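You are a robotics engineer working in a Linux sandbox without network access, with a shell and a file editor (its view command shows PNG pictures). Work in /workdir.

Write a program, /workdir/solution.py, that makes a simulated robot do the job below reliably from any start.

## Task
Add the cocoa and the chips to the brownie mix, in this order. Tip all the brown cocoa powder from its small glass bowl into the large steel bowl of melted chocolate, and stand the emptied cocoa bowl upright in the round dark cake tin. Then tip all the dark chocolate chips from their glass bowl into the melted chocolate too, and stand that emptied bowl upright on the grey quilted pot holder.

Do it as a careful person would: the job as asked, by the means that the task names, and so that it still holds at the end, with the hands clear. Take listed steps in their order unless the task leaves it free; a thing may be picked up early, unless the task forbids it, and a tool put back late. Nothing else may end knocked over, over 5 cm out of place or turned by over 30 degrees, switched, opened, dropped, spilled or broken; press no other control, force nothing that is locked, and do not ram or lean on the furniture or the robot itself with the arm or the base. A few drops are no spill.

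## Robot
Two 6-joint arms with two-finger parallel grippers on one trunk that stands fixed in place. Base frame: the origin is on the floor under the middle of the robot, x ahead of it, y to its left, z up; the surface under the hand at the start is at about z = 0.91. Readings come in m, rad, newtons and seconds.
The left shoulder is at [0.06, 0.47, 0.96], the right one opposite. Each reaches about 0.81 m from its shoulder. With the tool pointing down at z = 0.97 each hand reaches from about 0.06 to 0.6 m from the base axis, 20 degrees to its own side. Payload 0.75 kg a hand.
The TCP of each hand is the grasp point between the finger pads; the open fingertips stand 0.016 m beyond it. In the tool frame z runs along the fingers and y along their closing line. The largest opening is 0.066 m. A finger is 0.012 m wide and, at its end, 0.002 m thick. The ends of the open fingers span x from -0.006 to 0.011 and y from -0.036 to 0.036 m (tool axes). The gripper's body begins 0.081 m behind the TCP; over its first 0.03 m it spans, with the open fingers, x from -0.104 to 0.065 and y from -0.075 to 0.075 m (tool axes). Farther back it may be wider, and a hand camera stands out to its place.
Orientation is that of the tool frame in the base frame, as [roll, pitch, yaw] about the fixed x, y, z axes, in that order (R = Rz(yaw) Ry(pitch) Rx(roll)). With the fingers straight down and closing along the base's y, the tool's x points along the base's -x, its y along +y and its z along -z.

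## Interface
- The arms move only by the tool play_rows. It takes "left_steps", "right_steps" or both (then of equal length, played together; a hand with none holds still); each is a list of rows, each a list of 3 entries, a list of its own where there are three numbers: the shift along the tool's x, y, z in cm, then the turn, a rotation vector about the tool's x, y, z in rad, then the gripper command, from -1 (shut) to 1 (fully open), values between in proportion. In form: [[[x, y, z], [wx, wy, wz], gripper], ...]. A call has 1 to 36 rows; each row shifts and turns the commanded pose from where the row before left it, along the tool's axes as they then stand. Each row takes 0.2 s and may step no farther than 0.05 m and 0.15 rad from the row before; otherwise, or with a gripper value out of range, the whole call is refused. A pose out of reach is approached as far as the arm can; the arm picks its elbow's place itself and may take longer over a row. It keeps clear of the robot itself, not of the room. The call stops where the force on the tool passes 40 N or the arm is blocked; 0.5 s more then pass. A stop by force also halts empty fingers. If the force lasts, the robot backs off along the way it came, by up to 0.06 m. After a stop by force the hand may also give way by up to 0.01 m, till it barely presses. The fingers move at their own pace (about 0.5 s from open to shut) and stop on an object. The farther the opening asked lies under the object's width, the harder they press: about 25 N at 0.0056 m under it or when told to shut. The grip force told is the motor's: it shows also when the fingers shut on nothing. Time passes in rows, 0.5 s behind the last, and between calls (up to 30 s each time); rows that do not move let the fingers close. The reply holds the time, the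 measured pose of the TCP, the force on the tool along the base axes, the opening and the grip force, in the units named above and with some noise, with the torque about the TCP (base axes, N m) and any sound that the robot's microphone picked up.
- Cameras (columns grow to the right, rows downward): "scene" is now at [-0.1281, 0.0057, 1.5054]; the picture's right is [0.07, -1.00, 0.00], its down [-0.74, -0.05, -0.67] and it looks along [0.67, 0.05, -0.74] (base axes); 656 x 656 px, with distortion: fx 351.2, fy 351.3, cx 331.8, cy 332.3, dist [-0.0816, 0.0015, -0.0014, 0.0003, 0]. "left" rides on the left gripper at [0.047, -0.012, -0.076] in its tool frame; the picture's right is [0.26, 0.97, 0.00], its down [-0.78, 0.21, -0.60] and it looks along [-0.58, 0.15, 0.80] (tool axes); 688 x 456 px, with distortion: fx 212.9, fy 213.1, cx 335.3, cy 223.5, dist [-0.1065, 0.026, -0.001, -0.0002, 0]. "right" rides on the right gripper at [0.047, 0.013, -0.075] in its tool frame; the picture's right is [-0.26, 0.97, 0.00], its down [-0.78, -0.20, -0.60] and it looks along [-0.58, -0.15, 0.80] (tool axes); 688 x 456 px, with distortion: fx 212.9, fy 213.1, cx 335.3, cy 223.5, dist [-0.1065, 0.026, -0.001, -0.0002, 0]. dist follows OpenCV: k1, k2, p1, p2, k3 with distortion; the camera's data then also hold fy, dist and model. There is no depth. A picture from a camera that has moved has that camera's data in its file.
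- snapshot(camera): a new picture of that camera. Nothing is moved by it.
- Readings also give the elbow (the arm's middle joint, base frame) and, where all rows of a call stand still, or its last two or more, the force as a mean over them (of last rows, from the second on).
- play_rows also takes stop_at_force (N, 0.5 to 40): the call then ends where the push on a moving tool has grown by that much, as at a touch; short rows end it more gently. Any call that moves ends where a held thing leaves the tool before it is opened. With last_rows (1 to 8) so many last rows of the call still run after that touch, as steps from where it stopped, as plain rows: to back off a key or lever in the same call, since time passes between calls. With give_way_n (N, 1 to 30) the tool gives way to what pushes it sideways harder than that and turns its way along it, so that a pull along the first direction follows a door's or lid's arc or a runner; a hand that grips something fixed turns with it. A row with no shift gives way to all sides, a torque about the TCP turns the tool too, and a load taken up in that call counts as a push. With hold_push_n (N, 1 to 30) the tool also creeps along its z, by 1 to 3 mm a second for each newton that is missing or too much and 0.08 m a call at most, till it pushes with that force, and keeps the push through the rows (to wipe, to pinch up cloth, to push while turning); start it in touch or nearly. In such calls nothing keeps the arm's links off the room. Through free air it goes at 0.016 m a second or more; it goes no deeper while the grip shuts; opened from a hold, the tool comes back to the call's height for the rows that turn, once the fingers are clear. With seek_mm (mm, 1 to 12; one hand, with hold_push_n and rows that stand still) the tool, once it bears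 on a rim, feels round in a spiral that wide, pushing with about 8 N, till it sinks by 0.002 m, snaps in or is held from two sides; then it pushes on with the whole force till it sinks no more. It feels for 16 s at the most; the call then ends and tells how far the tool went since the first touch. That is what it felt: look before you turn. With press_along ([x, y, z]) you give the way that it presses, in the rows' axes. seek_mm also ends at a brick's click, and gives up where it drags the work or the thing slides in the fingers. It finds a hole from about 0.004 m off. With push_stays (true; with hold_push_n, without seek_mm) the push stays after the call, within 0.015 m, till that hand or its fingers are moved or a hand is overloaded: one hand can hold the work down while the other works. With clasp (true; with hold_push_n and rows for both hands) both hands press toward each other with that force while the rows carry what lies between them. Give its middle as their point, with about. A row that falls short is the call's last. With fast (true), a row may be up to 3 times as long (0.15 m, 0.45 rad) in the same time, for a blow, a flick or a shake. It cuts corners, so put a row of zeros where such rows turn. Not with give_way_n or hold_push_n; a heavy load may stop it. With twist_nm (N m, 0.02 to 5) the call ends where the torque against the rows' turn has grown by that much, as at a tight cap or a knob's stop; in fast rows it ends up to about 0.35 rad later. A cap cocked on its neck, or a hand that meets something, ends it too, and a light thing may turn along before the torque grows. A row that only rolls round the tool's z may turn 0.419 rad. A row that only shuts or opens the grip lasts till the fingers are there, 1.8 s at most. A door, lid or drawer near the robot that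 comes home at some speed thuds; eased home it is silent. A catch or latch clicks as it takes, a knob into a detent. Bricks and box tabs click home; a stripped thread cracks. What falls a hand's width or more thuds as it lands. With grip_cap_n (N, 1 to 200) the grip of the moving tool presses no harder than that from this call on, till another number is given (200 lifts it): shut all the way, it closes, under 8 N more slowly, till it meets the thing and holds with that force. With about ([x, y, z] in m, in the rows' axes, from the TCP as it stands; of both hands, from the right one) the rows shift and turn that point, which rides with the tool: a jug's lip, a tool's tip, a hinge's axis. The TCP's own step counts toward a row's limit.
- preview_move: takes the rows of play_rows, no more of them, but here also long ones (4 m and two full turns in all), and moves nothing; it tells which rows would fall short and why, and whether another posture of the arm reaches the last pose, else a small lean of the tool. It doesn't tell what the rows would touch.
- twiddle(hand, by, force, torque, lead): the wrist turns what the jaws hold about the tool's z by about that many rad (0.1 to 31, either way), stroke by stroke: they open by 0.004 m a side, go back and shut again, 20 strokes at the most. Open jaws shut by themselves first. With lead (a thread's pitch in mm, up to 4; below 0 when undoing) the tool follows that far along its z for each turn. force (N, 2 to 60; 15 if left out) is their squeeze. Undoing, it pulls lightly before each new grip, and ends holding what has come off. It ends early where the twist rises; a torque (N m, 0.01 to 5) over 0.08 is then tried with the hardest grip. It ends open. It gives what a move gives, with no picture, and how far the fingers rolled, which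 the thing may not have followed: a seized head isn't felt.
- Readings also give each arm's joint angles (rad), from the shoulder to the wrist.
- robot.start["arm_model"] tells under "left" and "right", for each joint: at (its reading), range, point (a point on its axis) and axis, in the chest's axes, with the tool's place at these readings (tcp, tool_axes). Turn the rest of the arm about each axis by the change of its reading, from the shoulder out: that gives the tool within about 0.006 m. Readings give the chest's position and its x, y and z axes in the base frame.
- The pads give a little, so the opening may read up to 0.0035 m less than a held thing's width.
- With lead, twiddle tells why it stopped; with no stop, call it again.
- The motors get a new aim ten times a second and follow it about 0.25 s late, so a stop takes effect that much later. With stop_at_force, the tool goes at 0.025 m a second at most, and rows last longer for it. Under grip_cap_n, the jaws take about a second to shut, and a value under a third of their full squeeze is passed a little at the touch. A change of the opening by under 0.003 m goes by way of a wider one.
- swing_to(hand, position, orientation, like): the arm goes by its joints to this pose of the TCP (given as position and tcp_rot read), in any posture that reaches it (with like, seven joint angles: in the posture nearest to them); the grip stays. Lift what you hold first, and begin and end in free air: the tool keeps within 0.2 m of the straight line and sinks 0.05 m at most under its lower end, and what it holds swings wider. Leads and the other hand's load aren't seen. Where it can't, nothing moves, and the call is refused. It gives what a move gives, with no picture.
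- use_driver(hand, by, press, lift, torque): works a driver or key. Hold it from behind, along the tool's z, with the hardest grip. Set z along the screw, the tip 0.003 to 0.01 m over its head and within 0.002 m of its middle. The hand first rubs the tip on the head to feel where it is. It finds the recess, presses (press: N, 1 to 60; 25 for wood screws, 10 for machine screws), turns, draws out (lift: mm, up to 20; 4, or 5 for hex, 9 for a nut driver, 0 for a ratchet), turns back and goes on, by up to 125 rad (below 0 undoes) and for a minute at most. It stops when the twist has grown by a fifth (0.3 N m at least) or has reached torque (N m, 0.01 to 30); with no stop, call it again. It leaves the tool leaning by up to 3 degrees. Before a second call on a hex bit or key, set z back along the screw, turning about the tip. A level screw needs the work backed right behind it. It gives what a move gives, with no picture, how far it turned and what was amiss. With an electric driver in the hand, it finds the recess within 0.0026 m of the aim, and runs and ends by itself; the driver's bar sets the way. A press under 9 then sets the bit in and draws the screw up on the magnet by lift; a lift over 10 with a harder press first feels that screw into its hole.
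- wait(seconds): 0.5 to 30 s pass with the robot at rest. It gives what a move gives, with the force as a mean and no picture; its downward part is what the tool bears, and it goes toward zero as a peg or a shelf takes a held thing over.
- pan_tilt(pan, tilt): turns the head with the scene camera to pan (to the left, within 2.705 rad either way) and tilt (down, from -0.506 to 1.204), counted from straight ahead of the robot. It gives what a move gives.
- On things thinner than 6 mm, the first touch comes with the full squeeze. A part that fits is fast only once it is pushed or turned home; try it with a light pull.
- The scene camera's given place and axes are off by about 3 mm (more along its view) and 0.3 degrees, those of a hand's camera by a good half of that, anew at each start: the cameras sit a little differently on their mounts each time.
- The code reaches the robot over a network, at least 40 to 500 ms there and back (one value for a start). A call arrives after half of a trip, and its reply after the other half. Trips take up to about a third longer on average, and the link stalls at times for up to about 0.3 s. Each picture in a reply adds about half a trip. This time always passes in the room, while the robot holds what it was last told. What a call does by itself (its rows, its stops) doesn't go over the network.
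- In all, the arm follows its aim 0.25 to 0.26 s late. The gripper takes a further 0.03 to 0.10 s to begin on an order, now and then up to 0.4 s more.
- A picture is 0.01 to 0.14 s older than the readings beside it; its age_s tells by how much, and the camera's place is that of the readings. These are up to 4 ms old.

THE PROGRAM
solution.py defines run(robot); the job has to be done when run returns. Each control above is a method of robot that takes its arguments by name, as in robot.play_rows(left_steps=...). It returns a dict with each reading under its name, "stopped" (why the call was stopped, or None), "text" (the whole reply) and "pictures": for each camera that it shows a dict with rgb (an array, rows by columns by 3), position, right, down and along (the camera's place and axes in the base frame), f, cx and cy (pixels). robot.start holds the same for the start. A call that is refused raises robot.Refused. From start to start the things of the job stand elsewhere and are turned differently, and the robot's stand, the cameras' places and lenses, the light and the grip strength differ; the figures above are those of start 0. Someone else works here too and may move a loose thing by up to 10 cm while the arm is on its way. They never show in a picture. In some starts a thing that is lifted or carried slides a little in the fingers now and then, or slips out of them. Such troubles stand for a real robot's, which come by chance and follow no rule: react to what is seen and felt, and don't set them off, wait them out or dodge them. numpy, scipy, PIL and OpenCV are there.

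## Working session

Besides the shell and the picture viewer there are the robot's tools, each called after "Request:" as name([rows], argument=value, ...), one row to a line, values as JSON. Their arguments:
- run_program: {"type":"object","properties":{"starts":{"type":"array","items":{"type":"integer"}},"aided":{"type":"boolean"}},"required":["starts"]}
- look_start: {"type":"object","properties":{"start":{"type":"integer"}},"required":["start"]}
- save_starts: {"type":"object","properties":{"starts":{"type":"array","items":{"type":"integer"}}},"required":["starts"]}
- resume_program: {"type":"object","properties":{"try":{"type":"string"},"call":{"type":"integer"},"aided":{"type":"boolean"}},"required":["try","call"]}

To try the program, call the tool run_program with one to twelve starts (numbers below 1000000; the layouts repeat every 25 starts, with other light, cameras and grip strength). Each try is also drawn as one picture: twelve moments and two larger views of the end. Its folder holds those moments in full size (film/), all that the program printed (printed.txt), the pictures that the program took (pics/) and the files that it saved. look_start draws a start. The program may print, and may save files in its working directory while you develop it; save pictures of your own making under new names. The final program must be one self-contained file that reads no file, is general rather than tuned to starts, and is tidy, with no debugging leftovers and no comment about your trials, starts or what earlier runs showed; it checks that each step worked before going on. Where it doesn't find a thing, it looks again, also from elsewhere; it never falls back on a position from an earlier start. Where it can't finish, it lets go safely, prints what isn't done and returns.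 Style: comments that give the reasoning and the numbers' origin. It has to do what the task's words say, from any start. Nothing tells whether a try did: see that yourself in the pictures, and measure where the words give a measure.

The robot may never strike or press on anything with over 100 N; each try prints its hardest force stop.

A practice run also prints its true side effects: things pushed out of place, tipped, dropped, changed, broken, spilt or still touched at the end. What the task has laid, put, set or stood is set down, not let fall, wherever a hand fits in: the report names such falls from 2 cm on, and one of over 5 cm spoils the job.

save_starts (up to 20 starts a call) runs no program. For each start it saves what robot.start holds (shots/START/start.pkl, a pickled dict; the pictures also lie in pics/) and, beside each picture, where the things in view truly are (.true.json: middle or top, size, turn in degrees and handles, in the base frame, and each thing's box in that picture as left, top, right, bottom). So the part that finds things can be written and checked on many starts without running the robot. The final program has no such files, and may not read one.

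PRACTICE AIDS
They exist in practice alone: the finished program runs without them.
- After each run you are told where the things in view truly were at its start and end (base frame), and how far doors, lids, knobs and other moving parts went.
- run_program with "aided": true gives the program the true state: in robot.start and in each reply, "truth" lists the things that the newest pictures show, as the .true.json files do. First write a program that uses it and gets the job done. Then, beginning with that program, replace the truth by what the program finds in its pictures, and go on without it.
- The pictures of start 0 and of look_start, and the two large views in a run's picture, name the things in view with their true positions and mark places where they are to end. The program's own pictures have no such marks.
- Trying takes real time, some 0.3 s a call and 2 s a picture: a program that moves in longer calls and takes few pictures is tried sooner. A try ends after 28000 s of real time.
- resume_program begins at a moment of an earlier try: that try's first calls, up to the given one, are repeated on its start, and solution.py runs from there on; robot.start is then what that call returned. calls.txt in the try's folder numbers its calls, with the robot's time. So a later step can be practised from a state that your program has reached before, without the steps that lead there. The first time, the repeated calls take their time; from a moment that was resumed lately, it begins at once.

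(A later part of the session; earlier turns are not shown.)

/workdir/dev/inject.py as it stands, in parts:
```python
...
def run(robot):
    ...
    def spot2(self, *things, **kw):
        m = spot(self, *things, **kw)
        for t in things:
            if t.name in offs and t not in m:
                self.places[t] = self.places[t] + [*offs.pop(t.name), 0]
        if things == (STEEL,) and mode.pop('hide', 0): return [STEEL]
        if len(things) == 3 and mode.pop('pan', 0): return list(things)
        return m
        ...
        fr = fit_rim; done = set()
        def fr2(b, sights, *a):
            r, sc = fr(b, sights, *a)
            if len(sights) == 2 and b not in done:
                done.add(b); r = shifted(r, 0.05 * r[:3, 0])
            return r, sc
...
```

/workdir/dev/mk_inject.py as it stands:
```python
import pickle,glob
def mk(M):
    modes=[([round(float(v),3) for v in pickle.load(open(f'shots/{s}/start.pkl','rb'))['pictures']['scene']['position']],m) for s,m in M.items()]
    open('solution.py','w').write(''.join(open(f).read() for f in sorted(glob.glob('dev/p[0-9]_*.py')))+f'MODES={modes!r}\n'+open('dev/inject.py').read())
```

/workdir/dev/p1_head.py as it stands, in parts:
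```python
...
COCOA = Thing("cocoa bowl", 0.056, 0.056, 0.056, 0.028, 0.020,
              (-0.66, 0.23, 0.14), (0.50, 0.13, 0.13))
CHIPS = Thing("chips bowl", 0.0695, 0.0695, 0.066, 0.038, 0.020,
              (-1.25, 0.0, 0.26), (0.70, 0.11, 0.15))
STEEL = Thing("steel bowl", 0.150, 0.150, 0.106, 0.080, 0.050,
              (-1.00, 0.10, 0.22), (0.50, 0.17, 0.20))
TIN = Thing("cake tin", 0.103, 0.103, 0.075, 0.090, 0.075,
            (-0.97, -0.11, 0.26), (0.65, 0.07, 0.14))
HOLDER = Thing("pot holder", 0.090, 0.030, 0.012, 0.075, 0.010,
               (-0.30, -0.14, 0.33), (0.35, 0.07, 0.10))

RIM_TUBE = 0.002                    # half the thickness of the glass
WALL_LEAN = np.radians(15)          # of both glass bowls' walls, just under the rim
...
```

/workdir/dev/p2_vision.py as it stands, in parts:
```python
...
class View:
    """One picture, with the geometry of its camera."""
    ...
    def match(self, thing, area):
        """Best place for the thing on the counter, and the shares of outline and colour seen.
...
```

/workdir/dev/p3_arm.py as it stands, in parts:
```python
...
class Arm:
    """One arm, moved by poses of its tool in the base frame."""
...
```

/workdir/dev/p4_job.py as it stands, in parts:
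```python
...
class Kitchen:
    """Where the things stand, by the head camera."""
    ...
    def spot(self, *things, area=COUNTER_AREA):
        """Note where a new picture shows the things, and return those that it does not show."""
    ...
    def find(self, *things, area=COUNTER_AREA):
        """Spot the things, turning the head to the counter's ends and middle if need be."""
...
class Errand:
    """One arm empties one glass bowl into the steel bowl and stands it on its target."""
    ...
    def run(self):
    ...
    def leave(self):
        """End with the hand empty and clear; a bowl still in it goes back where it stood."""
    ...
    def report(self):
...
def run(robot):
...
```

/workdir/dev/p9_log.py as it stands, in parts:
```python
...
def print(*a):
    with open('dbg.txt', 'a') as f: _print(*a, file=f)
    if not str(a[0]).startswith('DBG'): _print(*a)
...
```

```bash
cd /workdir; cat dev/p4_*.py
```

```text
# ---------------------------------------------------------------- the job

# The steel bowl is the tallest thing on the way. The arm sags by up to 25 mm as it moves
# and reads up to 10 mm wrong, so whatever is told to stay above this level clears it.
SAFE_Z = COUNTER_Z + STEEL.height + 0.05
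# The TCP under the rim. The fingertips, 16 mm beyond it, end just above the contents:
# the deeper the pinch, the farther the bowl can slide in it and still be held.
PINCH_DEPTH = {COCOA: 0.017, CHIPS: 0.024}
ON_TARGET = 0.055                   # this near its middle, a bowl is in the tin or on the holder
MOVED = 0.035                       # two cameras agree better than this on a thing at rest

# The pour, in degrees. The contents begin to run at a tilt of about 80. LIP is the angle
# round the rim from the fingers to the lowest spot: pouring sideways reaches farthest, and
# rolling the hand on top later on keeps it clear of the steel bowl. MOUTH is the angle from
# the arm's direction to the way the mouth faces: it keeps the wrist bent and within its range.
POUR_TILT = (0, 55, 80, 105, 125, 160)
POUR_LIP = (95, 103, 128, 158, 172, 178)
POUR_MOUTH = (95, 106, 118, 127, 130, 130)
CARRY_TILT = 20
READY_TILT = 55                     # nothing runs out yet
EMPTY_TILT = 128                    # all that is loose has run out
FULL_TILT = 148                     # the floor overhangs, even if the wrist sags by 10


class Kitchen:
    """Where the things stand, by the head camera."""

    def __init__(self, robot):
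        self.robot = robot
        self.places = {}

    def spot(self, *things, area=COUNTER_AREA):
        """Note where a new picture shows the things, and return those that it does not show."""
        view = View(self.robot.snapshot(camera="scene")["pictures"]["scene"])
        missing = []
        for thing in things:
            place, outline, colour = view.match(thing, area)
            print("DBG spot", thing.name, place, round(outline, 2), round(colour, 2))
            # The melted chocolate can pass for chips or cocoa.
            is_chocolate = (thing is not STEEL and STEEL in self.places
                            and np.linalg.norm(place - self.places[STEEL]) < STEEL.radius)
            # In plain view the things show over 0.44 of their outline and 0.7 of their colour.
            if outline > 0.35 and colour > 0.3 and not is_chocolate:
                self.places[thing] = place
            else:
                missing.append(thing)
        return missing

    def find(self, *things, area=COUNTER_AREA):
        """Spot the things, turning the head to the counter's ends and middle if need be."""
        pans = [0.3, -0.3, 0.0]
        while things := self.spot(*things, area=area):
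            if not pans:
                raise Trouble(f"the {things[0].name} is not to be seen")
            self.robot.pan_tilt(pan=pans.pop(0), tilt=0.75)


class Errand:
    """One arm empties one glass bowl into the steel bowl and stands it on its target."""

    def __init__(self, kitchen, arm, bowl, target, floor_height):
        self.kitchen, self.arm, self.bowl, self.target = kitchen, arm, bowl, target
        self.floor_z = COUNTER_Z + floor_height
        self.emptied = self.seen_empty = self.released = self.put_away = False
        self.pours = self.regrips = 0
        self.origin = None          # place and azimuth of the last pick-up
        self.depth = PINCH_DEPTH[bowl]
        # The tool in the bowl's frame: fingers along the wall, one on either side of it.
        along = -np.cos(WALL_LEAN) * Z - np.sin(WALL_LEAN) * X
        across = arm.side * Y
        self.pinch = pose(np.column_stack([across, np.cross(along, across), along]),
                          (bowl.radius - RIM_TUBE) * X + self.depth * along)
        self.hold = self.pinch      # the same, as last measured in the hand
        # The glass from rim to foot, in shares of its radius and height.
        self.hull = np.array([bowl.radius * wide * spoke - bowl.height * deep * Z
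                              for spoke in heading(np.radians(np.arange(0, 360, 15)))
                              for wide, deep in ((1, 0), (0.9, 0.4), (0.75, 0.75), (0.45, 1))])

    @property
    def sought(self):
        """The bowl as the cameras look for it: once empty, it has no colour of its own."""
        if self.emptied:
            return replace(self.bowl, tolerance=(np.inf,) * 3,
                           height=self.bowl.height + self.floor_z - COUNTER_Z)
        return self.bowl

    @property
    def held(self):
        """Pose of the bowl in the hand, by the arm's readings."""
        return self.arm.tool @ np.linalg.inv(self.hold)

    @property
    def tilt(self):
        """The bowl's tilt as last commanded, in degrees."""
        return np.degrees(angle_between(self.arm.aim[:3, :3] @ self.hold[2, :3], Z))

    # ---- poses

    def upright(self, foot, azimuth):
        """Pose of the bowl with its foot there and the pinched spot towards the azimuth."""
        return pose(turn(azimuth * Z), foot + (self.bowl.height - RIM_TUBE) * Z)

    def carried(self, place, azimuth, foot_z=SAFE_Z):
        """Tool pose with the bowl over a place, leaning to the shoulder if it is too far."""
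        bowl = self.upright(np.append(place[:2], foot_z), azimuth)
        axis = unit(np.cross(place - self.arm.shoulder, Z))
        for lean in np.radians(np.arange(30)):           # the bowl rights itself from this
            tool = pose(turn(lean * axis) @ bowl[:3, :3], bowl[:3, 3]) @ self.hold
            if not self.arm.shortfall(tool):
                break
        return self.arm.drawn_into_reach(tool)

    def pouring(self, tilt):
        """Tool pose with the bowl tilted over the middle of the steel bowl, as low as is safe."""
        arm, steel = self.arm, self.kitchen.places[STEEL]
        lip, mouth = (arm.side * np.radians(np.interp(tilt, POUR_TILT, column))
                      for column in (POUR_LIP, POUR_MOUTH))
        facing = bearing(steel - arm.shoulder) - mouth
        rotation = turn(facing * Z) @ turn(np.radians(tilt) * Y) @ turn(-lip * Z)
        # What slides over the lip lands about 15 mm ahead of it.
        centre = steel - 0.015 * heading(facing) - self.bowl.radius * rotation @ heading(lip)
        bowl = pose(rotation, centre)
        tool = bowl @ self.hold
        lowest = min(transform(bowl, self.hull)[:, 2].min(), transform(tool, HAND_HULL)[:, 2].min())
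        # Before the pour the bowl crosses the steel rim, perhaps after a slide in the fingers.
        extra = np.interp(tilt, (READY_TILT, 80), (0.015, 0))
        return shifted(tool, (SAFE_Z + extra - lowest) * Z)

    def best_azimuth(self, foot, near_edge=False):
        """Side to hold a bowl that stands there by: the shoulder's, unless it is cramped.

        A bowl that slips out swings and rolls towards the pinched side. Near the counter's
        front edge, that side should face 45 degrees (cosine 0.7) or more away from it.
        """
        nearest = bearing(self.arm.shoulder - foot)

        def merit(swing):
            tool = self.upright(foot, nearest + swing) @ self.hold
            points = transform(tool, HAND_HULL)
            room = 0.03                                  # more than this is no better
            for thing in (STEEL, TIN):
                offsets = points - self.kitchen.places[thing]
                beside = np.hypot(offsets[:, 0], offsets[:, 1]) - thing.radius
                room = min(room, np.maximum(beside, offsets[:, 2] - thing.height).min())
            frontal = max(-np.cos(nearest + swing) - 0.7, 0) if near_edge else 0
            # The small weights let the wishes decide only where room and reach are equal.
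            return (room - self.arm.shortfall(tool) - self.arm.excess_roll(tool)
                    - 0.005 * abs(swing) - 0.02 * frontal)

        return nearest + max(np.radians(np.arange(-60, 61, 2)), key=merit)

    def clear_of(self, place, *things):
        """A place nearby where the bowl can go up and down 20 mm clear of the things' rims."""
        for thing in things * 3:        # giving way to one may bring it nearer to another
            away = place - self.kitchen.places[thing]
            gap = np.linalg.norm(away) - thing.radius - self.bowl.radius
            place = place + max(0.02 - gap, 0) * unit(away)
        return place

    # ---- picking up

    def hover_over_bowl(self):
        """Bring the hand camera over the bowl, following it if it was moved; return the sight."""
        arm, place = self.arm, self.kitchen.places[self.sought]
        for _ in range(4):
            azimuth = self.best_azimuth(place, near_edge=True)
            rim = self.upright(place, azimuth)
            grasp = rim @ self.pinch
            # With the lens 0.17 over the rim, the fingertips clear the steel bowl. The camera
            # looks aslant, so it stands back by 0.02.
            above = shifted(grasp, rim[:3, 3] + 0.17 * Z - transform(grasp, arm.lens - 0.02 * X))
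            arm.move(arm.drawn_into_reach(above))
            view = arm.look()
            # The area holds the whole bowl even if it was moved by 10 cm.
            seen, outline, colour = view.match(self.sought, area_about(place, 0.22))
            print("DBG above", seen, outline, colour, np.degrees(azimuth))
            if outline < 0.3 or colour < 0.3:            # in plain view both are over 0.5
                break
            if np.linalg.norm(seen - place) < MOVED:
                return view, self.upright(seen, azimuth), arm.tool
            place = seen
        raise Setback(f"the hand camera does not show the {self.bowl.name}")

    def pinch_rim(self):
        """Shut the fingers on the rim; return the bowl's place and the azimuth of the pinch."""
        arm, bowl = self.arm, self.bowl
        self.hold = self.pinch
        arm.opening = 0.04                               # 18 mm to spare on either side
        sights = [self.hover_over_bowl()]
        guess = sights[0][1]
        # The spreads are the errors of the arm's readings. Seen from above, the rim hardly
        # shows a tilt, so little turn is allowed until a second, slanted sight is added.
        rim, _ = fit_rim(bowl, sights, 0.007, 0.02)
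        print("DBG fit1", rim[:3, 3], np.degrees(rim[:2, 2]), _)
        grasp = pose(guess[:3, :3], rim[:3, 3]) @ self.pinch
        # Down along the fingers, until their tips are 11 mm short of the rim.
        arm.move(*(backed(grasp, self.depth + TIPS + gap) for gap in (0.05, 0.011)), step=0.025)
        sights.append((arm.look(), guess, arm.tool))
        rim, score = fit_rim(bowl, sights, 0.007, 0.06, lean_spread=0.08, searches=5)
        print("DBG fit2", rim[:3, 3], np.degrees(rim[:2, 2]), score)
        if score < 0.32:                                 # a rim gives over 0.4, clutter under 0.28
            raise Setback(f"the {bowl.name} is no longer under the hand")
        grasp = rim @ self.pinch
        # Friction halts the sinking hand 4 mm short.
        arm.move(backed(grasp, self.depth + TIPS), backed(grasp, -0.004), step=0.012)
        arm.look()  # DBG
        arm.set_opening(0)
        if not arm.holds_glass or arm.reading("width") > 4 * RIM_TUBE:
            self.withdraw()
            raise Setback("the fingers did not close on the rim alone")
        return np.append(rim[:2, 3], COUNTER_Z), bearing(guess[:3, 0])

    def pick_up(self):
        """Pinch the bowl and lift it, inward from the counter's edge that it stands close to."""
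        place, azimuth = self.pinch_rim()
        place = self.clear_of(place, STEEL)
        self.origin, self.released = (place, azimuth), False
        inward = self.clear_of(place + 0.07 * X, TIN, STEEL)
        self.arm.move(self.carried(place, azimuth, COUNTER_Z + 0.02),
                      self.carried(inward, azimuth), step=0.025)
        if not self.sits_firmly(self.arm.look()) and self.regrips < 2:
            self.regrips += 1
            self.set_down(place, azimuth, COUNTER_Z)
            raise Setback("the rim has slid towards the fingertips")

    def sits_firmly(self, view):
        """Tell whether the bowl has kept its place in the fingers; if not, note the new one."""
        tool = self.arm.tool
        # In a pinch the glass can slide along the fingers and swing about their closing line.
        # The search starts three times along them, since the glass has several like edges.
        spreads = (0.003, 0.001, 0.005), (0.05, 0.12, 0.03)
        fits = [fit_rim(self.bowl, [(view, shifted(self.held, by * tool[:3, 2]), tool)], *spreads)
                for by in (0, 0.012, 0.024)]
        rim, score = max(fits, key=lambda fit: fit[1])
        hold = np.linalg.inv(rim) @ tool
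        slide = hold[2, 3] - self.hold[2, 3]
        print("DBG hold", round(score, 2), "slide", round(slide * 1e3), "depth", round(-hold[2, 3] * 1e3))
        if score > 0.3 and slide > 0.017:                # less is within the error of the fit
            self.hold = hold
            return False
        return True

    # ---- pouring

    def rise(self):
        """Bring the held bowl upright and up to where it can be carried anywhere."""
        if self.tilt > READY_TILT:
            self.tilt_through(CARRY_TILT)
        elif self.arm.aim[2, 3] < SAFE_Z:
            self.arm.move(self.carried(self.held[:3, 3], bearing(self.held[:3, 0])), step=0.02)
        self.arm.anchor()

    def step_back_and_find(self, thing):
        """Take the held bowl out of the head camera's way, and look for the thing again."""
        self.arm.move(self.carried(*self.origin))
        self.kitchen.find(thing)

    def tilt_through(self, *goals, stride=20):
        """Tilt the bowl over the steel bowl from goal to goal, by at most stride degrees a row."""
        arm = self.arm
        tilts = [max(self.tilt, CARRY_TILT)]
        for goal in goals:
            tilts += list(np.linspace(tilts[-1], goal, 2 + int(abs(goal - tilts[-1]) / stride))[1:])
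        # Landing 4 cm short of the middle does no harm; beyond that the elbow straightens more.
        stretch = np.clip(arm.shortfall(self.pouring(90)) - 0.04, 0, 0.02)
        arm.move(*(arm.drawn_into_reach(self.pouring(tilt), stretch * (tilt > READY_TILT))
                   for tilt in tilts))

    def pour(self):
        """Tip the bowl out, once a last look has shown that the steel bowl is still under it."""
        arm, kitchen = self.arm, self.kitchen
        for _ in range(3):
            aimed_at = kitchen.places[STEEL]
            self.tilt_through(READY_TILT)
            if kitchen.spot(STEEL):
                self.step_back_and_find(STEEL)
                self.tilt_through(READY_TILT)
            if np.linalg.norm(kitchen.places[STEEL] - aimed_at) < MOVED:
                break
        if arm.shortfall(self.pouring(90)) > STEEL.radius - 0.025:
            raise Trouble("the steel bowl is too far away to pour into")
        # About 15 degrees a call: a long one may be broken off, and the pauses let it all run off.
        for tilt in np.linspace(READY_TILT, EMPTY_TILT, 6)[1:]:
            self.tilt_through(tilt, stride=4)
        self.emptied = True
        self.pours += 1
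        arm.look()  # DBG
        # Two nods, nearly upside down, shake out the last crumbs.
        self.tilt_through(FULL_TILT, FULL_TILT - 8, FULL_TILT, FULL_TILT - 8, FULL_TILT)

    def check_empty(self, view):
        """Have the bowl tipped again, twice at most, while something shows on its floor."""
        self.seen_empty = view.remains(self.bowl, self.held) < 0.03      # about one chip
        if not self.seen_empty and self.pours < 3:
            self.emptied = False
            raise Setback(f"something is left in the {self.bowl.name}")

    # ---- putting away

    def hover_over_target(self):
        """Bring the bowl over its target, following that if it was moved; return its place."""
        arm, target = self.arm, self.target
        self.rise()
        for _ in range(4):
            place = self.kitchen.places[target]
            azimuth = self.best_azimuth(np.append(place[:2], self.floor_z))
            arm.move(self.carried(place, azimuth))
            view = arm.look()
            self.sits_firmly(view)
            self.check_empty(view)
            # The area holds the whole target even if it was moved by 10 cm.
            seen, outline, colour = view.match(target, area_about(place, 0.26))
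            print("DBG target", place, seen, outline, colour, np.degrees(azimuth))
            # The picture's edge, the fingers and the glass leave about a third of the outline.
            if outline < 0.22 or colour < 0.5:
                self.step_back_and_find(target)
                continue
            self.kitchen.places[target] = seen
            if np.linalg.norm(seen - place) < MOVED:
                return seen, azimuth
        raise Setback(f"the hand camera does not show the {target.name}")

    def set_down(self, place, azimuth, floor_z):
        """Lower the bowl until it stands on the floor at that height, and let go of it."""
        arm = self.arm

        def gap():
            return transform(self.held, self.hull)[:, 2].min() - floor_z

        # The gap reads up to 15 mm wrong, so the last 35 mm are gone by touch.
        way = [self.carried(place, azimuth, z) for z in np.linspace(SAFE_Z, floor_z + 0.035, 8)]
        arm.move(*way)
        # The joints' friction can pass for a touch. A touch that comes early is tested with
        # a plain move to just over the floor, and the bowl stands once it sinks no further.
        for _ in range(4):
            before = gap()
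            arm.try_move(shifted(way[-1], -0.07 * Z), step=0.004, stop_at_force=5)
            print("DBG touch", round(gap() * 1e3), (arm.reply["stopped"] or "")[:18])
            if gap() > 0.007:
                arm.try_move(shifted(way[-1], -0.032 * Z), step=0.004)
            if before - gap() < 0.003:
                break
        arm.look()  # DBG
        if gap() > 0.025:
            raise Setback(f"the {self.bowl.name} met something on its way down")
        self.withdraw()

    def withdraw(self):
        """Let go, and take the hand out along the fingers and up."""
        arm = self.arm
        if arm.opening == 0:
            arm.set_opening(0.022)                       # wider, a finger would push the tin
        if arm.aim[2, 3] < SAFE_Z:
            clear = backed(arm.aim, self.depth + TIPS + 0.02)
            clear_above = shifted(clear, max(SAFE_Z + 0.02 - clear[2, 3], 0) * Z)
            arm.move(clear, arm.drawn_into_reach(clear_above), step=0.02)

    def stand_on_target(self):
        """Set the bowl down on its target, and see from above that it stands there."""
        place, azimuth = self.hover_over_target()
        if self.target is TIN:                           # room for the outer finger
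            place = place - 0.01 * heading(azimuth)
        self.set_down(self.clear_of(place, STEEL), azimuth, self.floor_z)
        self.released = True
        view, area = self.arm.look(), area_about(place, 0.26)
        bowl, outline, _ = view.match(self.sought, area)
        target, _, _ = view.match(self.target, area)
        print("DBG stands", bowl, outline, target)
        # Only an upright bowl shows a level circle of its size: half of it or more.
        self.put_away = outline > 0.38 and np.linalg.norm(bowl - target) < ON_TARGET

    # ---- the errand as a whole

    def attempt(self):
        """Do what is still to be done, from whatever state the last attempt has left."""
        arm, kitchen = self.arm, self.kitchen
        if not arm.holds_glass:
            self.withdraw()
            arm.move(arm.home)
            arm.anchor()
            if self.emptied:
                kitchen.find(STEEL, self.target)
                target = kitchen.places[self.target]
                # Other round things would pass for bare glass, so look only along its way.
                kitchen.find(self.sought, area=area_about((target + self.origin[0]) / 2, 0.32))
                # A bowl that slipped out is taken up again, checked and set down, wherever it is.
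                offset = np.linalg.norm(kitchen.places[self.sought] - target)
                if self.released and offset < ON_TARGET:
                    self.put_away = True
                    return
            else:
                kitchen.find(STEEL, self.target, self.bowl)
            self.pick_up()
        if not self.emptied:
            self.rise()
            self.pour()
        self.stand_on_target()

    def run(self):
        for _ in range(8):
            try:
                self.attempt()
            except Setback as setback:
                print(f"Setback with the {self.bowl.name}: {setback}")
            if self.put_away:
                return
        raise Trouble(f"too many setbacks with the {self.bowl.name}")

    def leave(self):
        """End with the hand empty and clear; a bowl still in it goes back where it stood."""
        arm = self.arm
        try:
            if arm.holds_glass:
                self.rise()
                self.set_down(*self.origin, COUNTER_Z)
            self.withdraw()
            arm.move(arm.home)
        except Setback as setback:
            print(f"The {arm.name} arm stays where it is: {setback}")

    def report(self):
        if not self.emptied:
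            print(f"Not done: the {self.bowl.name} is not emptied into the steel bowl")
        elif not self.seen_empty:
            print(f"Not certain: something may be left in the {self.bowl.name}")
        if not self.put_away:
            print(f"Not done: the {self.bowl.name} does not stand at the {self.target.name}")


def run(robot):
    kitchen = Kitchen(robot)
    # The cocoa and the tin stand on the robot's right, the chips and the holder on its left.
    # The tin's floor is 4 mm thick.
    errands = (Errand(kitchen, Arm(robot, "right"), COCOA, TIN, 0.004),
               Errand(kitchen, Arm(robot, "left"), CHIPS, HOLDER, HOLDER.height))
    for errand in errands:
        try:
            errand.run()
        except (Trouble, robot.Refused) as trouble:
            print(f"Giving up: {trouble}")
            break
        finally:
            errand.leave()
    robot.snapshot(camera="scene")  # DBG
    for errand in errands:
        errand.report()
```

```bash
cd /workdir; cp dev/p4_job.py dev/old_p4_029.txt; python - <<'E'
s=open('dev/p4_job.py').read()
old=s[s.index('def run(robot):'):]
new='''def run(robot):
    kitchen, arms = Kitchen(robot), (Arm(robot, "left"), Arm(robot, "right"))
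    try:
        kitchen.find(STEEL, COCOA, CHIPS)
    except (Trouble, robot.Refused) as trouble:
        print(f"Nothing is done: {trouble}")
        return

    def arm_for(bowl):
        return min(arms, key=lambda arm: np.linalg.norm(kitchen.places[bowl] - arm.shoulder))

    errands = (Errand(kitchen, arm_for(COCOA), COCOA, TIN, TIN_FLOOR),
               Errand(kitchen, arm_for(CHIPS), CHIPS, HOLDER, HOLDER.height))
    for errand in errands:
        try:
            errand.run()
        except (Trouble, robot.Refused) as trouble:
            print(f"Giving up: {trouble}")
            break
        finally:
            errand.leave()
    robot.snapshot(camera="scene")  # DBG
    for errand in errands:
        errand.report()
'''
open('dev/p4_job.py','w').write(s.replace(old,new))
s=open('dev/p1_head.py').read()
s=s.replace('''RIM_TUBE = 0.002  ''','''TIN_FLOOR = 0.004                   # its thickness
RIM_TUBE = 0.002  ''')
open('dev/p1_head.py','w').write(s)
E
cat dev/p[0-8]_*.py | grep -v DBG > /tmp/final.py; cd /tmp; python - <<'E'
import final as F, pickle, glob, json, numpy as np
worst={}
for d in sorted(glob.glob('/workdir/shots/*/start.pkl')):
    st=pickle.load(open(d,'rb'))
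    v=F.View(st['pictures']['scene'])
    out=[]
    for t in (F.STEEL,F.COCOA,F.CHIPS):
        p,o,c=v.match(t,F.COUNTER_AREA)
        worst.setdefault(t.name,[]).append((o,c,p[0],p[1]))
for k,v in worst.items():
    v=np.array(v); print(k,len(v),v.min(0).round(2),v.max(0).round(2))
E
grep -n "mk(" /workdir/dev/*.py /workdir/dev/*.sh | head; ls /workdir/runs | tail -60 | tr '\n' ' '; grep -h "^mode" /workdir/runs/*/printed.txt | sort | uniq -c
```

```text
steel bowl 60 [ 0.81  0.94  0.43 -0.09] [0.9  1.   0.55 0.05]
cocoa bowl 60 [ 0.53  0.95  0.28 -0.36] [ 0.68  1.    0.44 -0.21]
chips bowl 60 [0.45 0.74 0.3  0.18] [0.71 1.   0.42 0.34]
/workdir/dev/mk_inject.py:2:def mk(M):
/workdir/dev/t37.py:3:def mk(sat,ridge):
/workdir/dev/t37.py:25:    View.rim_scores=mk(sat,ridge);E=[];Sc=[];D=[]
/workdir/dev/t39.py:4:def mk(arc=1,bright=0,sat=.35,n=96,mask=0):
/workdir/dev/t39.py:29:    View.rim_scores=mk(4);L={};ims=[]
019_start18 019_start19 019_start37 019_start38 019_start39 019_start40 019_start41 019_start42 019_start43 019_start44 019_start57 020_start38 021_start26 021_start38 021_start39 021_start43 021_start44 021_start8 022_start38 022_start39 022_start44 022_start8 023_start18 023_start38 023_start39 023_start41 023_start44 023_start8 024_start38 025_start38 026_start38 027_start10 027_start18 027_start26 027_start38 027_start39 027_start41 027_start44 027_start8 028_start50 028_start51 028_start52 028_start53 028_start54 028_start55 028_start56 028_start58 028_start59 028_start60 028_start61 028_start62 029_start63 029_start64 029_start65 029_start66 029_start67 029_start68 029_start69 029_start77 029_start78       1 mode {'misplace': (-0.085, 0.02)}
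      1 mode {'misplace': (-0.1, 0.03)}
      1 mode {'misplace': (-0.16, 0.04)}
      1 mode {'miss': 1}
      1 mode {'off': {'cake tin': (-0.1, 0), 'pot holder': (-0.1, 0)}}
      1 mode {'off': {'cake tin': (0, -0.1), 'pot holder': (0, 0.1)}}
      1 mode {'off': {'cake tin': (0.1, 0), 'pot holder': (0.1, 0)}}
      1 mode {'off': {'cocoa bowl': (-0.1, 0), 'chips bowl': (-0.1, 0), 'cake tin': (0, -0.1), 'pot holder': (0, 0.1)}}
      1 mode {'off': {'cocoa bowl': (0, -0.1), 'chips bowl': (0, 0.1), 'cake tin': (0, 0.1), 'pot holder': (0, -0.1)}}
      1 mode {'off': {'cocoa bowl': (0, 0.1), 'chips bowl': (0, -0.1), 'cake tin': (0.1, 0), 'pot holder': (0.1, 0)}}
      1 mode {'off': {'cocoa bowl': (0.1, 0), 'chips bowl': (0.1, 0), 'cake tin': (-0.1, 0), 'pot holder': (-0.1, 0)}}
      1 mode {'off': {'steel bowl': (0.07, 0.07)}, 'hide': 1}
      1 mode {'regrip': 1}
      1 mode {'remains': 1, 'pan': 1}
      1 mode {'remains': 1}
      2 mode {'trouble': 1}
      2 mode {}
```

```bash
cd /workdir; python - <<'E'
s=open('dev/inject.py').read()
s=s.replace("        m = spot(self, *things, **kw)\n","        m = spot(self, *things, **kw)\n        if things == (STEEL, COCOA, CHIPS): return m\n")
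open('dev/inject.py','w').write(s)
exec(open('dev/mk_inject.py').read())
mk({1:{'miss':1},2:{'regrip':1},3:{'remains':1,'pan':1},4:{'misplace':(-0.1,0.03)},5:{'trouble':1},
    6:{'off':{'steel bowl':(0.07,0.07)},'hide':1},7:{'off':{'cocoa bowl':(0,0.1),'chips bowl':(0,-0.1),'cake tin':(0.1,0),'pot holder':(0.1,0)}}})
E
python -c "import solution"
```

```text
(no output)
```

Request:
run_program(starts=[1,2,3,4,5,6,7], aided=true)

```text
start 1: the program crashed; ended at 14 s after 9 calls; force stops 0; side effects: none; picture: runs/030_start1/film.png
truly, at the start (base frame, m): small glass bowl of cocoa middle [0.404, -0.306, 0.938], turned -159.0 degrees; large steel mixing bowl middle [0.54, 0.0, 0.963], turned -90.0 degrees; cake tin top [0.63, -0.26, 0.914], turned -90.0 degrees; glass bowl of chocolate chips middle [0.416, 0.304, 0.943], turned 54.0 degrees; pot holder middle [0.63, 0.27, 0.916], turned -90.0 degrees; cake tin middle [0.63, -0.26, 0.947], turned -90.0 degrees
truly, at the end (base frame, m): small glass bowl of cocoa middle [0.404, -0.306, 0.938], turned -159.0 degrees; large steel mixing bowl middle [0.54, 0.0, 0.963], turned -90.0 degrees; cake tin top [0.63, -0.26, 0.914], turned -90.0 degrees; glass bowl of chocolate chips middle [0.416, 0.304, 0.943], turned 54.0 degrees; pot holder middle [0.63, 0.27, 0.916], turned -90.0 degrees; cake tin middle [0.63, -0.26, 0.947], turned -90.0 degrees
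truly, parts that move: top right bench unit drawer slides from 0 (shut) to 475 (open) mm: 0 at the start, 0 to 0 on the way, 0 at the end
mode {'miss': 1}
Traceback (most recent call last):
  File "solution.py", line 940, in run
    _run2(robot)
    ~~~~~^^^^^^^
  File "solution.py", line 889, in run
    _run(Proxy())
    ~~~~^^^^^^^^^
  File "solution.py", line 853, in run
    errand.run()
    ~~~~~~~~~~^^
  File "solution.py", line 810, in run
    self.attempt()
    ~~~~~~~~~~~~^^
  File "solution.py", line 801, in attempt
    self.pick_up()
    ~~~~~~~~~~~~^^
  File "solution.py", line 623, in pick_up
    place, azimuth = self.pinch_rim()
                     ~~~~~~~~~~~~~~^^
  File "solution.py", line 607, in pinch_rim
    rim, score = fit_rim(bowl, sights, 0.007, 0.06, lean_spread=0.08, searches=5)
                 ~~~~~~~^^^^^^^^^^^^^^^^^^^^^^^^^^^^^^^^^^^^^^^^^^^^^^^^^^^^^^^^^
TypeError: run.<locals>.fr2() got an unexpected keyword argument 'lean_spread'

start 2: the program ran to its end; ended at 265 s after 136 calls; force stops 0; side effects: none; picture: runs/030_start2/film.png
truly, at the start (base frame, m): small glass bowl of cocoa middle [0.309, -0.288, 0.938], turned 11.0 degrees; large steel mixing bowl middle [0.44, -0.05, 0.963], turned -90.0 degrees; cake tin top [0.53, -0.31, 0.914], turned -90.0 degrees; glass bowl of chocolate chips middle [0.316, 0.214, 0.943], turned 35.0 degrees; pot holder middle [0.537, 0.218, 0.916], turned -85.0 degrees; cake tin middle [0.53, -0.31, 0.947], turned -90.0 degrees; kitchen scale tare button middle [0.544, 0.695, 0.929], slid to -0.0 (shut 0.0, open 0.002); large glass bowl of sugar middle [0.655, 0.47, 0.963], turned -90.0 degrees; top left bench unit drawer middle [0.467, 0.565, 0.779], slid to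 0.0 (shut 0.0, open 0.475)
truly, at the end (base frame, m): small glass bowl of cocoa middle [0.533, -0.311, 0.942], turned -23.0 degrees; large steel mixing bowl middle [0.44, -0.05, 0.963], turned -90.0 degrees; glass bowl of chocolate chips middle [0.517, 0.229, 0.953], turned 68.0 degrees; pot holder middle [0.537, 0.218, 0.916], turned -85.0 degrees; cake tin middle [0.53, -0.31, 0.947], turned -90.0 degrees; kitchen scale tare button middle [0.544, 0.695, 0.929], slid to -0.0 (shut 0.0, open 0.002); large glass bowl of sugar middle [0.655, 0.47, 0.963], turned -90.0 degrees; top left bench unit drawer middle [0.467, 0.565, 0.779], slid to 0.0 (shut 0.0, open 0.475)
truly, parts that move: kitchen scale tare button slides from 0 (shut) to 2 (open) mm: -0 at the start, -0 to -0 on the way, -0 at the end; top left bench unit drawer slides from 0 (shut) to 475 (open) mm: 0 at the start, 0 to 0 on the way, 0 at the end; top right bench unit drawer slides from 0 (shut) to 475 (open) mm: 0 at the start, 0 to 0 on the way, 0 at the end; right bench cupboard door turns from 0 (shut) to 108 (open) degrees: 0 at the start, 0 to 0 on the way, 0 at the end
mode {'regrip': 1}
Setback with the cocoa bowl: the rim has slid towards the fingertips
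Setback with the cocoa bowl: the rim has slid towards the fingertips
Setback with the chips bowl: the rim has slid towards the fingertips
Setback with the chips bowl: the rim has slid towards the fingertips

start 3: the program ran to its end; ended at 219 s after 110 calls; force stops 0; side effects: none; picture: runs/030_start3/film.png
truly, at the start (base frame, m): small glass bowl of cocoa middle [0.279, -0.292, 0.938], turned -16.0 degrees; large steel mixing bowl middle [0.44, 0.0, 0.963], turned -90.0 degrees; cake tin top [0.53, -0.26, 0.914], turned -90.0 degrees; glass bowl of chocolate chips middle [0.308, 0.292, 0.943], turned -165.0 degrees; pot holder middle [0.53, 0.27, 0.916], turned -90.0 degrees; cake tin middle [0.53, -0.26, 0.947], turned -90.0 degrees; large glass bowl of sugar middle [0.655, 0.52, 0.963], turned -90.0 degrees; kitchen scale tare button middle [0.544, 0.745, 0.929], slid to -0.0 (shut 0.0, open 0.002); top right bench unit drawer middle [0.467, -0.615, 0.779], slid to 0.0 (shut 0.0, open 0.475); top left bench unit drawer middle [0.467, 0.615, 0.779], slid to 0.0 (shut 0.0, open 0.475)
truly, at the end (base frame, m): small glass bowl of cocoa middle [0.532, -0.264, 0.942], turned -20.0 degrees; large steel mixing bowl middle [0.44, 0.0, 0.963], turned -90.0 degrees; glass bowl of chocolate chips middle [0.523, 0.295, 0.953], turned -129.0 degrees; pot holder middle [0.53, 0.27, 0.916], turned -90.0 degrees; cake tin middle [0.53, -0.26, 0.947], turned -90.0 degrees; large glass bowl of sugar middle [0.655, 0.52, 0.963], turned -90.0 degrees; top right bench unit drawer middle [0.467, -0.615, 0.779], slid to 0.0 (shut 0.0, open 0.475); top left bench unit drawer middle [0.467, 0.615, 0.779], slid to 0.0 (shut 0.0, open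 0.475)
truly, parts that move: kitchen scale tare button slides from 0 (shut) to 2 (open) mm: -0 at the start, -0 to -0 on the way, -0 at the end; top right bench unit drawer slides from 0 (shut) to 475 (open) mm: 0 at the start, 0 to 0 on the way, 0 at the end; top left bench unit drawer slides from 0 (shut) to 475 (open) mm: 0 at the start, 0 to 0 on the way, 0 at the end; second left bench unit drawer slides from 0 (shut) to 475 (open) mm: 0 at the start, 0 to 0 on the way, 0 at the end
mode {'remains': 1, 'pan': 1}
Setback with the cocoa bowl: the rim has slid towards the fingertips
Setback with the cocoa bowl: something is left in the cocoa bowl
Setback with the chips bowl: something is left in the chips bowl

start 4: the program ran to its end; ended at 156 s after 86 calls; force stops 0; side effects: none; picture: runs/030_start4/film.png
truly, at the start (base frame, m): small glass bowl of cocoa middle [0.303, -0.294, 0.938], turned -86.0 degrees; large steel mixing bowl middle [0.44, -0.05, 0.963], turned -90.0 degrees; cake tin top [0.561, -0.324, 0.914], turned -1.0 degrees; glass bowl of chocolate chips middle [0.328, 0.205, 0.943], turned -177.0 degrees; pot holder middle [0.53, 0.22, 0.916], turned -90.0 degrees; cake tin middle [0.561, -0.324, 0.947], turned -1.0 degrees; kitchen scale tare button middle [0.544, 0.695, 0.929], slid to -0.0 (shut 0.0, open 0.002); large glass bowl of sugar middle [0.655, 0.47, 0.963], turned -90.0 degrees; top left bench unit drawer middle [0.467, 0.565, 0.779], slid to 0.0 (shut 0.0, open 0.475)
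truly, at the end (base frame, m): small glass bowl of cocoa middle [0.575, -0.314, 0.942], turned -110.0 degrees; large steel mixing bowl middle [0.44, -0.05, 0.963], turned -90.0 degrees; cake tin top [0.561, -0.324, 0.914], turned -1.0 degrees; glass bowl of chocolate chips middle [0.512, 0.235, 0.953], turned -136.0 degrees; pot holder middle [0.53, 0.22, 0.916], turned -90.0 degrees; cake tin middle [0.561, -0.324, 0.947], turned -1.0 degrees; kitchen scale tare button middle [0.544, 0.695, 0.929], slid to -0.0 (shut 0.0, open 0.002); large glass bowl of sugar middle [0.655, 0.47, 0.963], turned -90.0 degrees; top left bench unit drawer middle [0.467, 0.565, 0.779], slid to 0.0 (shut 0.0, open 0.475)
truly, parts that move: kitchen scale tare button slides from 0 (shut) to 2 (open) mm: -0 at the start, -0 to -0 on the way, -0 at the end; top left bench unit drawer slides from 0 (shut) to 475 (open) mm: 0 at the start, 0 to 0 on the way, 0 at the end; top right bench unit drawer slides from 0 (shut) to 475 (open) mm: 0 at the start, 0 to 0 on the way, 0 at the end; right bench cupboard door turns from 0 (shut) to 108 (open) degrees: 0 at the start, 0 to 0 on the way, 0 at the end; second left bench unit drawer slides from 0 (shut) to 475 (open) mm: 0 at the start, 0 to 0 on the way, 0 at the end
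mode {'misplace': (-0.1, 0.03)}

start 5: the program ran to its end; ended at 104 s after 53 calls; force stops 0; side effects: none; picture: runs/030_start5/film.png
truly, at the start (base frame, m): small glass bowl of cocoa middle [0.381, -0.325, 0.938], turned 176.0 degrees; large steel mixing bowl middle [0.49, -0.05, 0.963], turned -90.0 degrees; cake tin top [0.58, -0.31, 0.914], turned -90.0 degrees; glass bowl of chocolate chips middle [0.361, 0.256, 0.943], turned 7.0 degrees; pot holder middle [0.58, 0.22, 0.916], turned -90.0 degrees; cake tin middle [0.58, -0.31, 0.947], turned -90.0 degrees; kitchen scale tare button middle [0.594, 0.695, 0.929], slid to -0.0 (shut 0.0, open 0.002); top left bench unit drawer middle [0.517, 0.565, 0.779], slid to 0.0 (shut 0.0, open 0.475)
truly, at the end (base frame, m): small glass bowl of cocoa middle [0.584, -0.306, 0.942], turned 150.0 degrees; large steel mixing bowl middle [0.49, -0.05, 0.963], turned -90.0 degrees; glass bowl of chocolate chips middle [0.358, 0.258, 0.943], turned 15.0 degrees; pot holder middle [0.58, 0.22, 0.916], turned -90.0 degrees; cake tin middle [0.58, -0.31, 0.947], turned -90.0 degrees; kitchen scale tare button middle [0.594, 0.695, 0.929], slid to -0.0 (shut 0.0, open 0.002); top left bench unit drawer middle [0.517, 0.565, 0.779], slid to 0.0 (shut 0.0, open 0.475)
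truly, parts that move: kitchen scale tare button slides from 0 (shut) to 2 (open) mm: -0 at the start, -0 to -0 on the way, -0 at the end; top left bench unit drawer slides from 0 (shut) to 475 (open) mm: 0 at the start, 0 to 0 on the way, 0 at the end; top right bench unit drawer slides from 0 (shut) to 475 (open) mm: 0 at the start, 0 to 0 on the way, 0 at the end
mode {'trouble': 1}
Giving up: test
Not done: the chips bowl is not emptied into the steel bowl
Not done: the chips bowl does not stand at the pot holder

start 6: the program ran to its end; ended at 156 s after 69 calls; force stops 0; side effects: none; picture: runs/030_start6/film.png
truly, at the start (base frame, m): small glass bowl of cocoa middle [0.324, -0.355, 0.938], turned 160.0 degrees; large steel mixing bowl middle [0.44, -0.1, 0.963], turned -90.0 degrees; cake tin top [0.53, -0.36, 0.914], turned -90.0 degrees; glass bowl of chocolate chips middle [0.326, 0.174, 0.943], turned 5.0 degrees; pot holder middle [0.53, 0.17, 0.916], turned -90.0 degrees; cake tin middle [0.53, -0.36, 0.947], turned -90.0 degrees; kitchen scale tare button middle [0.544, 0.645, 0.929], slid to -0.0 (shut 0.0, open 0.002); large glass bowl of sugar middle [0.655, 0.42, 0.963], turned -90.0 degrees; top left bench unit drawer middle [0.467, 0.515, 0.779], slid to 0.0 (shut 0.0, open 0.475)
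truly, at the end (base frame, m): small glass bowl of cocoa middle [0.544, -0.365, 0.942], turned 120.0 degrees; large steel mixing bowl middle [0.44, -0.1, 0.963], turned -90.0 degrees; cake tin top [0.53, -0.36, 0.914], turned -90.0 degrees; glass bowl of chocolate chips middle [0.508, 0.178, 0.953], turned 21.0 degrees; pot holder middle [0.53, 0.17, 0.916], turned -90.0 degrees; cake tin middle [0.53, -0.36, 0.947], turned -90.0 degrees; kitchen scale tare button middle [0.544, 0.645, 0.929], slid to -0.0 (shut 0.0, open 0.002); large glass bowl of sugar middle [0.655, 0.42, 0.963], turned -90.0 degrees; top left bench unit drawer middle [0.467, 0.515, 0.779], slid to 0.0 (shut 0.0, open 0.475)
truly, parts that move: kitchen scale tare button slides from 0 (shut) to 2 (open) mm: -0 at the start, -0 to -0 on the way, -0 at the end; top left bench unit drawer slides from 0 (shut) to 475 (open) mm: 0 at the start, 0 to 0 on the way, 0 at the end; top right bench unit drawer slides from 0 (shut) to 475 (open) mm: 0 at the start, 0 to 0 on the way, 0 at the end
mode {'off': {'steel bowl': (0.07, 0.07)}, 'hide': 1}

start 7: the program ran to its end; ended at 145 s after 75 calls; force stops 0; side effects: none; picture: runs/030_start7/film.png
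truly, at the start (base frame, m): small glass bowl of cocoa middle [0.431, -0.266, 0.938], turned -23.0 degrees; large steel mixing bowl middle [0.54, 0.0, 0.963], turned -90.0 degrees; cake tin top [0.63, -0.26, 0.914], turned -90.0 degrees; glass bowl of chocolate chips middle [0.397, 0.331, 0.943], turned -71.0 degrees; pot holder middle [0.66, 0.266, 0.916], turned 85.0 degrees
truly, at the end (base frame, m): small glass bowl of cocoa middle [0.636, -0.264, 0.942], turned -49.0 degrees; large steel mixing bowl middle [0.54, 0.0, 0.963], turned -90.0 degrees; glass bowl of chocolate chips middle [0.672, 0.274, 0.953], turned -41.0 degrees; pot holder middle [0.66, 0.266, 0.916], turned 85.0 degrees
truly, parts that move: top right bench unit drawer slides from 0 (shut) to 475 (open) mm: 0 at the start, 0 to 0 on the way, 0 at the end; top left bench unit drawer slides from 0 (shut) to 475 (open) mm: 0 at the start, 0 to 0 on the way, 0 at the end; second left bench unit drawer slides from 0 (shut) to 475 (open) mm: 0 at the start, 0 to 0 on the way, 0 at the end
mode {'off': {'cocoa bowl': (0, 0.1), 'chips bowl': (0, -0.1), 'cake tin': (0.1, 0), 'pot holder': (0.1, 0)}}
Setback with the cocoa bowl: the hand camera does not show the cocoa bowl
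Setback with the chips bowl: the hand camera does not show the chips bowl
```

```bash
cd /workdir; python - <<'E'
s=open('dev/inject.py').read()
s=s.replace("def fr2(b, sights, *a):","def fr2(b, sights, *a, **k):").replace("fr(b, sights, *a)","fr(b, sights, *a, **k)")
open('dev/inject.py','w').write(s)
exec(open('dev/mk_inject.py').read())
mk({1:{'miss':1}})
E
python -c "import solution"; cat runs/030_start7/dbg.txt | head -20
```

```text
mode {'off': {'cocoa bowl': (0, 0.1), 'chips bowl': (0, -0.1), 'cake tin': (0.1, 0), 'pot holder': (0.1, 0)}}
DBG spot steel bowl [0.538 0.002 0.91 ] 0.81 1.0
DBG spot cocoa bowl [ 0.428 -0.262  0.91 ] 0.62 0.97
DBG spot chips bowl [0.398 0.332 0.91 ] 0.56 0.98
DBG spot steel bowl [0.538 0.002 0.91 ] 0.81 1.0
DBG spot cake tin [ 0.624 -0.254  0.91 ] 0.68 1.0
DBG spot cocoa bowl [ 0.428 -0.262  0.91 ] 0.62 0.98
DBG above [ 0.546 -0.066  0.91 ] 0.3703610599040985 1.2969251e-18 -134.0904494914101
Setback with the cocoa bowl: the hand camera does not show the cocoa bowl
DBG spot steel bowl [0.538 0.002 0.91 ] 0.81 1.0
DBG spot cake tin [ 0.624 -0.254  0.91 ] 0.68 1.0
DBG spot cocoa bowl [ 0.428 -0.262  0.91 ] 0.63 0.98
DBG above [ 0.428 -0.262  0.91 ] 0.7239102721214294 0.98686373 -134.54771611353004
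DBG fit1 [ 0.429 -0.263  0.958] [0.327 0.762] 0.6622943
DBG fit2 [ 0.432 -0.266  0.959] [ 0.18  -1.201] 0.562293
DBG hold 0.41 slide -2 depth 18
DBG spot steel bowl [ 0.55  -0.004  0.91 ] 0.61 0.92
DBG hold 0.43 slide 2 depth 14
DBG target [ 0.624 -0.254  0.91 ] [ 0.63  -0.266  0.91 ] 0.3603978157043457 0.8764323 -159.06194415716377
DBG touch -6 stopped in row 13 
```

Request:
run_program(starts=[1], aided=true)

```text
start 1: the program ran to its end; ended at 167 s after 86 calls; force stops 0; side effects: none; picture: runs/031_start1/film.png
truly, at the start (base frame, m): small glass bowl of cocoa middle [0.404, -0.306, 0.938], turned -159.0 degrees; large steel mixing bowl middle [0.54, 0.0, 0.963], turned -90.0 degrees; cake tin top [0.63, -0.26, 0.914], turned -90.0 degrees; glass bowl of chocolate chips middle [0.416, 0.304, 0.943], turned 54.0 degrees; pot holder middle [0.63, 0.27, 0.916], turned -90.0 degrees; cake tin middle [0.63, -0.26, 0.947], turned -90.0 degrees
truly, at the end (base frame, m): small glass bowl of cocoa middle [0.634, -0.272, 0.942], turned 167.0 degrees; large steel mixing bowl middle [0.54, 0.0, 0.963], turned -90.0 degrees; glass bowl of chocolate chips middle [0.615, 0.285, 0.953], turned 89.0 degrees; pot holder middle [0.63, 0.27, 0.916], turned -90.0 degrees
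truly, parts that move: top right bench unit drawer slides from 0 (shut) to 475 (open) mm: 0 at the start, 0 to 0 on the way, 0 at the end; second right bench unit drawer slides from 0 (shut) to 475 (open) mm: 0 at the start, 0 to 0 on the way, 0 at the end; top left bench unit drawer slides from 0 (shut) to 475 (open) mm: 0 at the start, 0 to 0 on the way, 0 at the end; second left bench unit drawer slides from 0 (shut) to 475 (open) mm: 0 at the start, 0 to 0 on the way, 0 at the end
mode {'miss': 1}
Setback with the cocoa bowl: the fingers did not close on the rim alone
Setback with the chips bowl: the fingers did not close on the rim alone
```

```bash
cd /workdir; cat > dev/build.py <<'E'
import glob,re
parts=[''.join(l for l in open(f) if 'DBG' not in l).strip('\n') for f in sorted(glob.glob('dev/p[0-8]_*.py'))]
open('solution.py','w').write('\n\n\n'.join(parts)+'\n')
E
python dev/build.py; python -c "import solution"; wc solution.py; awk 'length>100' solution.py; grep -n -i -E "dbg|debug|truth|start [0-9]|trial|open\(|pickle|print" solution.py; python -m pyflakes solution.py 2>&1 | head; python -m pycodestyle --max-line-length=100 solution.py 2>&1 | head; cp solution.py dev/final_v1.txt
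```

```text
  850  5040 40702 solution.py
802:                print(f"Setback with the {self.bowl.name}: {setback}")
817:            print(f"The {arm.name} arm stays where it is: {setback}")
821:            print(f"Not done: the {self.bowl.name} is not emptied into the steel bowl")
823:            print(f"Not certain: something may be left in the {self.bowl.name}")
825:            print(f"Not done: the {self.bowl.name} does not stand at the {self.target.name}")
833:        print(f"Nothing is done: {trouble}")
845:            print(f"Giving up: {trouble}")
python3.13: No module named pyflakes
python3.13: No module named pycodestyle
```

```bash
cd /workdir; python - <<'E'
import ast,re,collections
s=open('solution.py').read(); t=ast.parse(s)
names=set()
for n in ast.walk(t):
    if isinstance(n,(ast.FunctionDef,ast.ClassDef)): names.add(n.name)
    elif isinstance(n,ast.Name) and isinstance(n.ctx,ast.Store): names.add(n.id)
    elif isinstance(n,ast.Attribute) and isinstance(n.ctx,ast.Store): names.add(n.attr)
loads={n.id for n in ast.walk(t) if isinstance(n,ast.Name) and isinstance(n.ctx,ast.Load)}|{n.attr for n in ast.walk(t) if isinstance(n,ast.Attribute) and isinstance(n.ctx,ast.Load)}
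print(sorted(names-loads))
E
```

```text
['_', '__init__']
```

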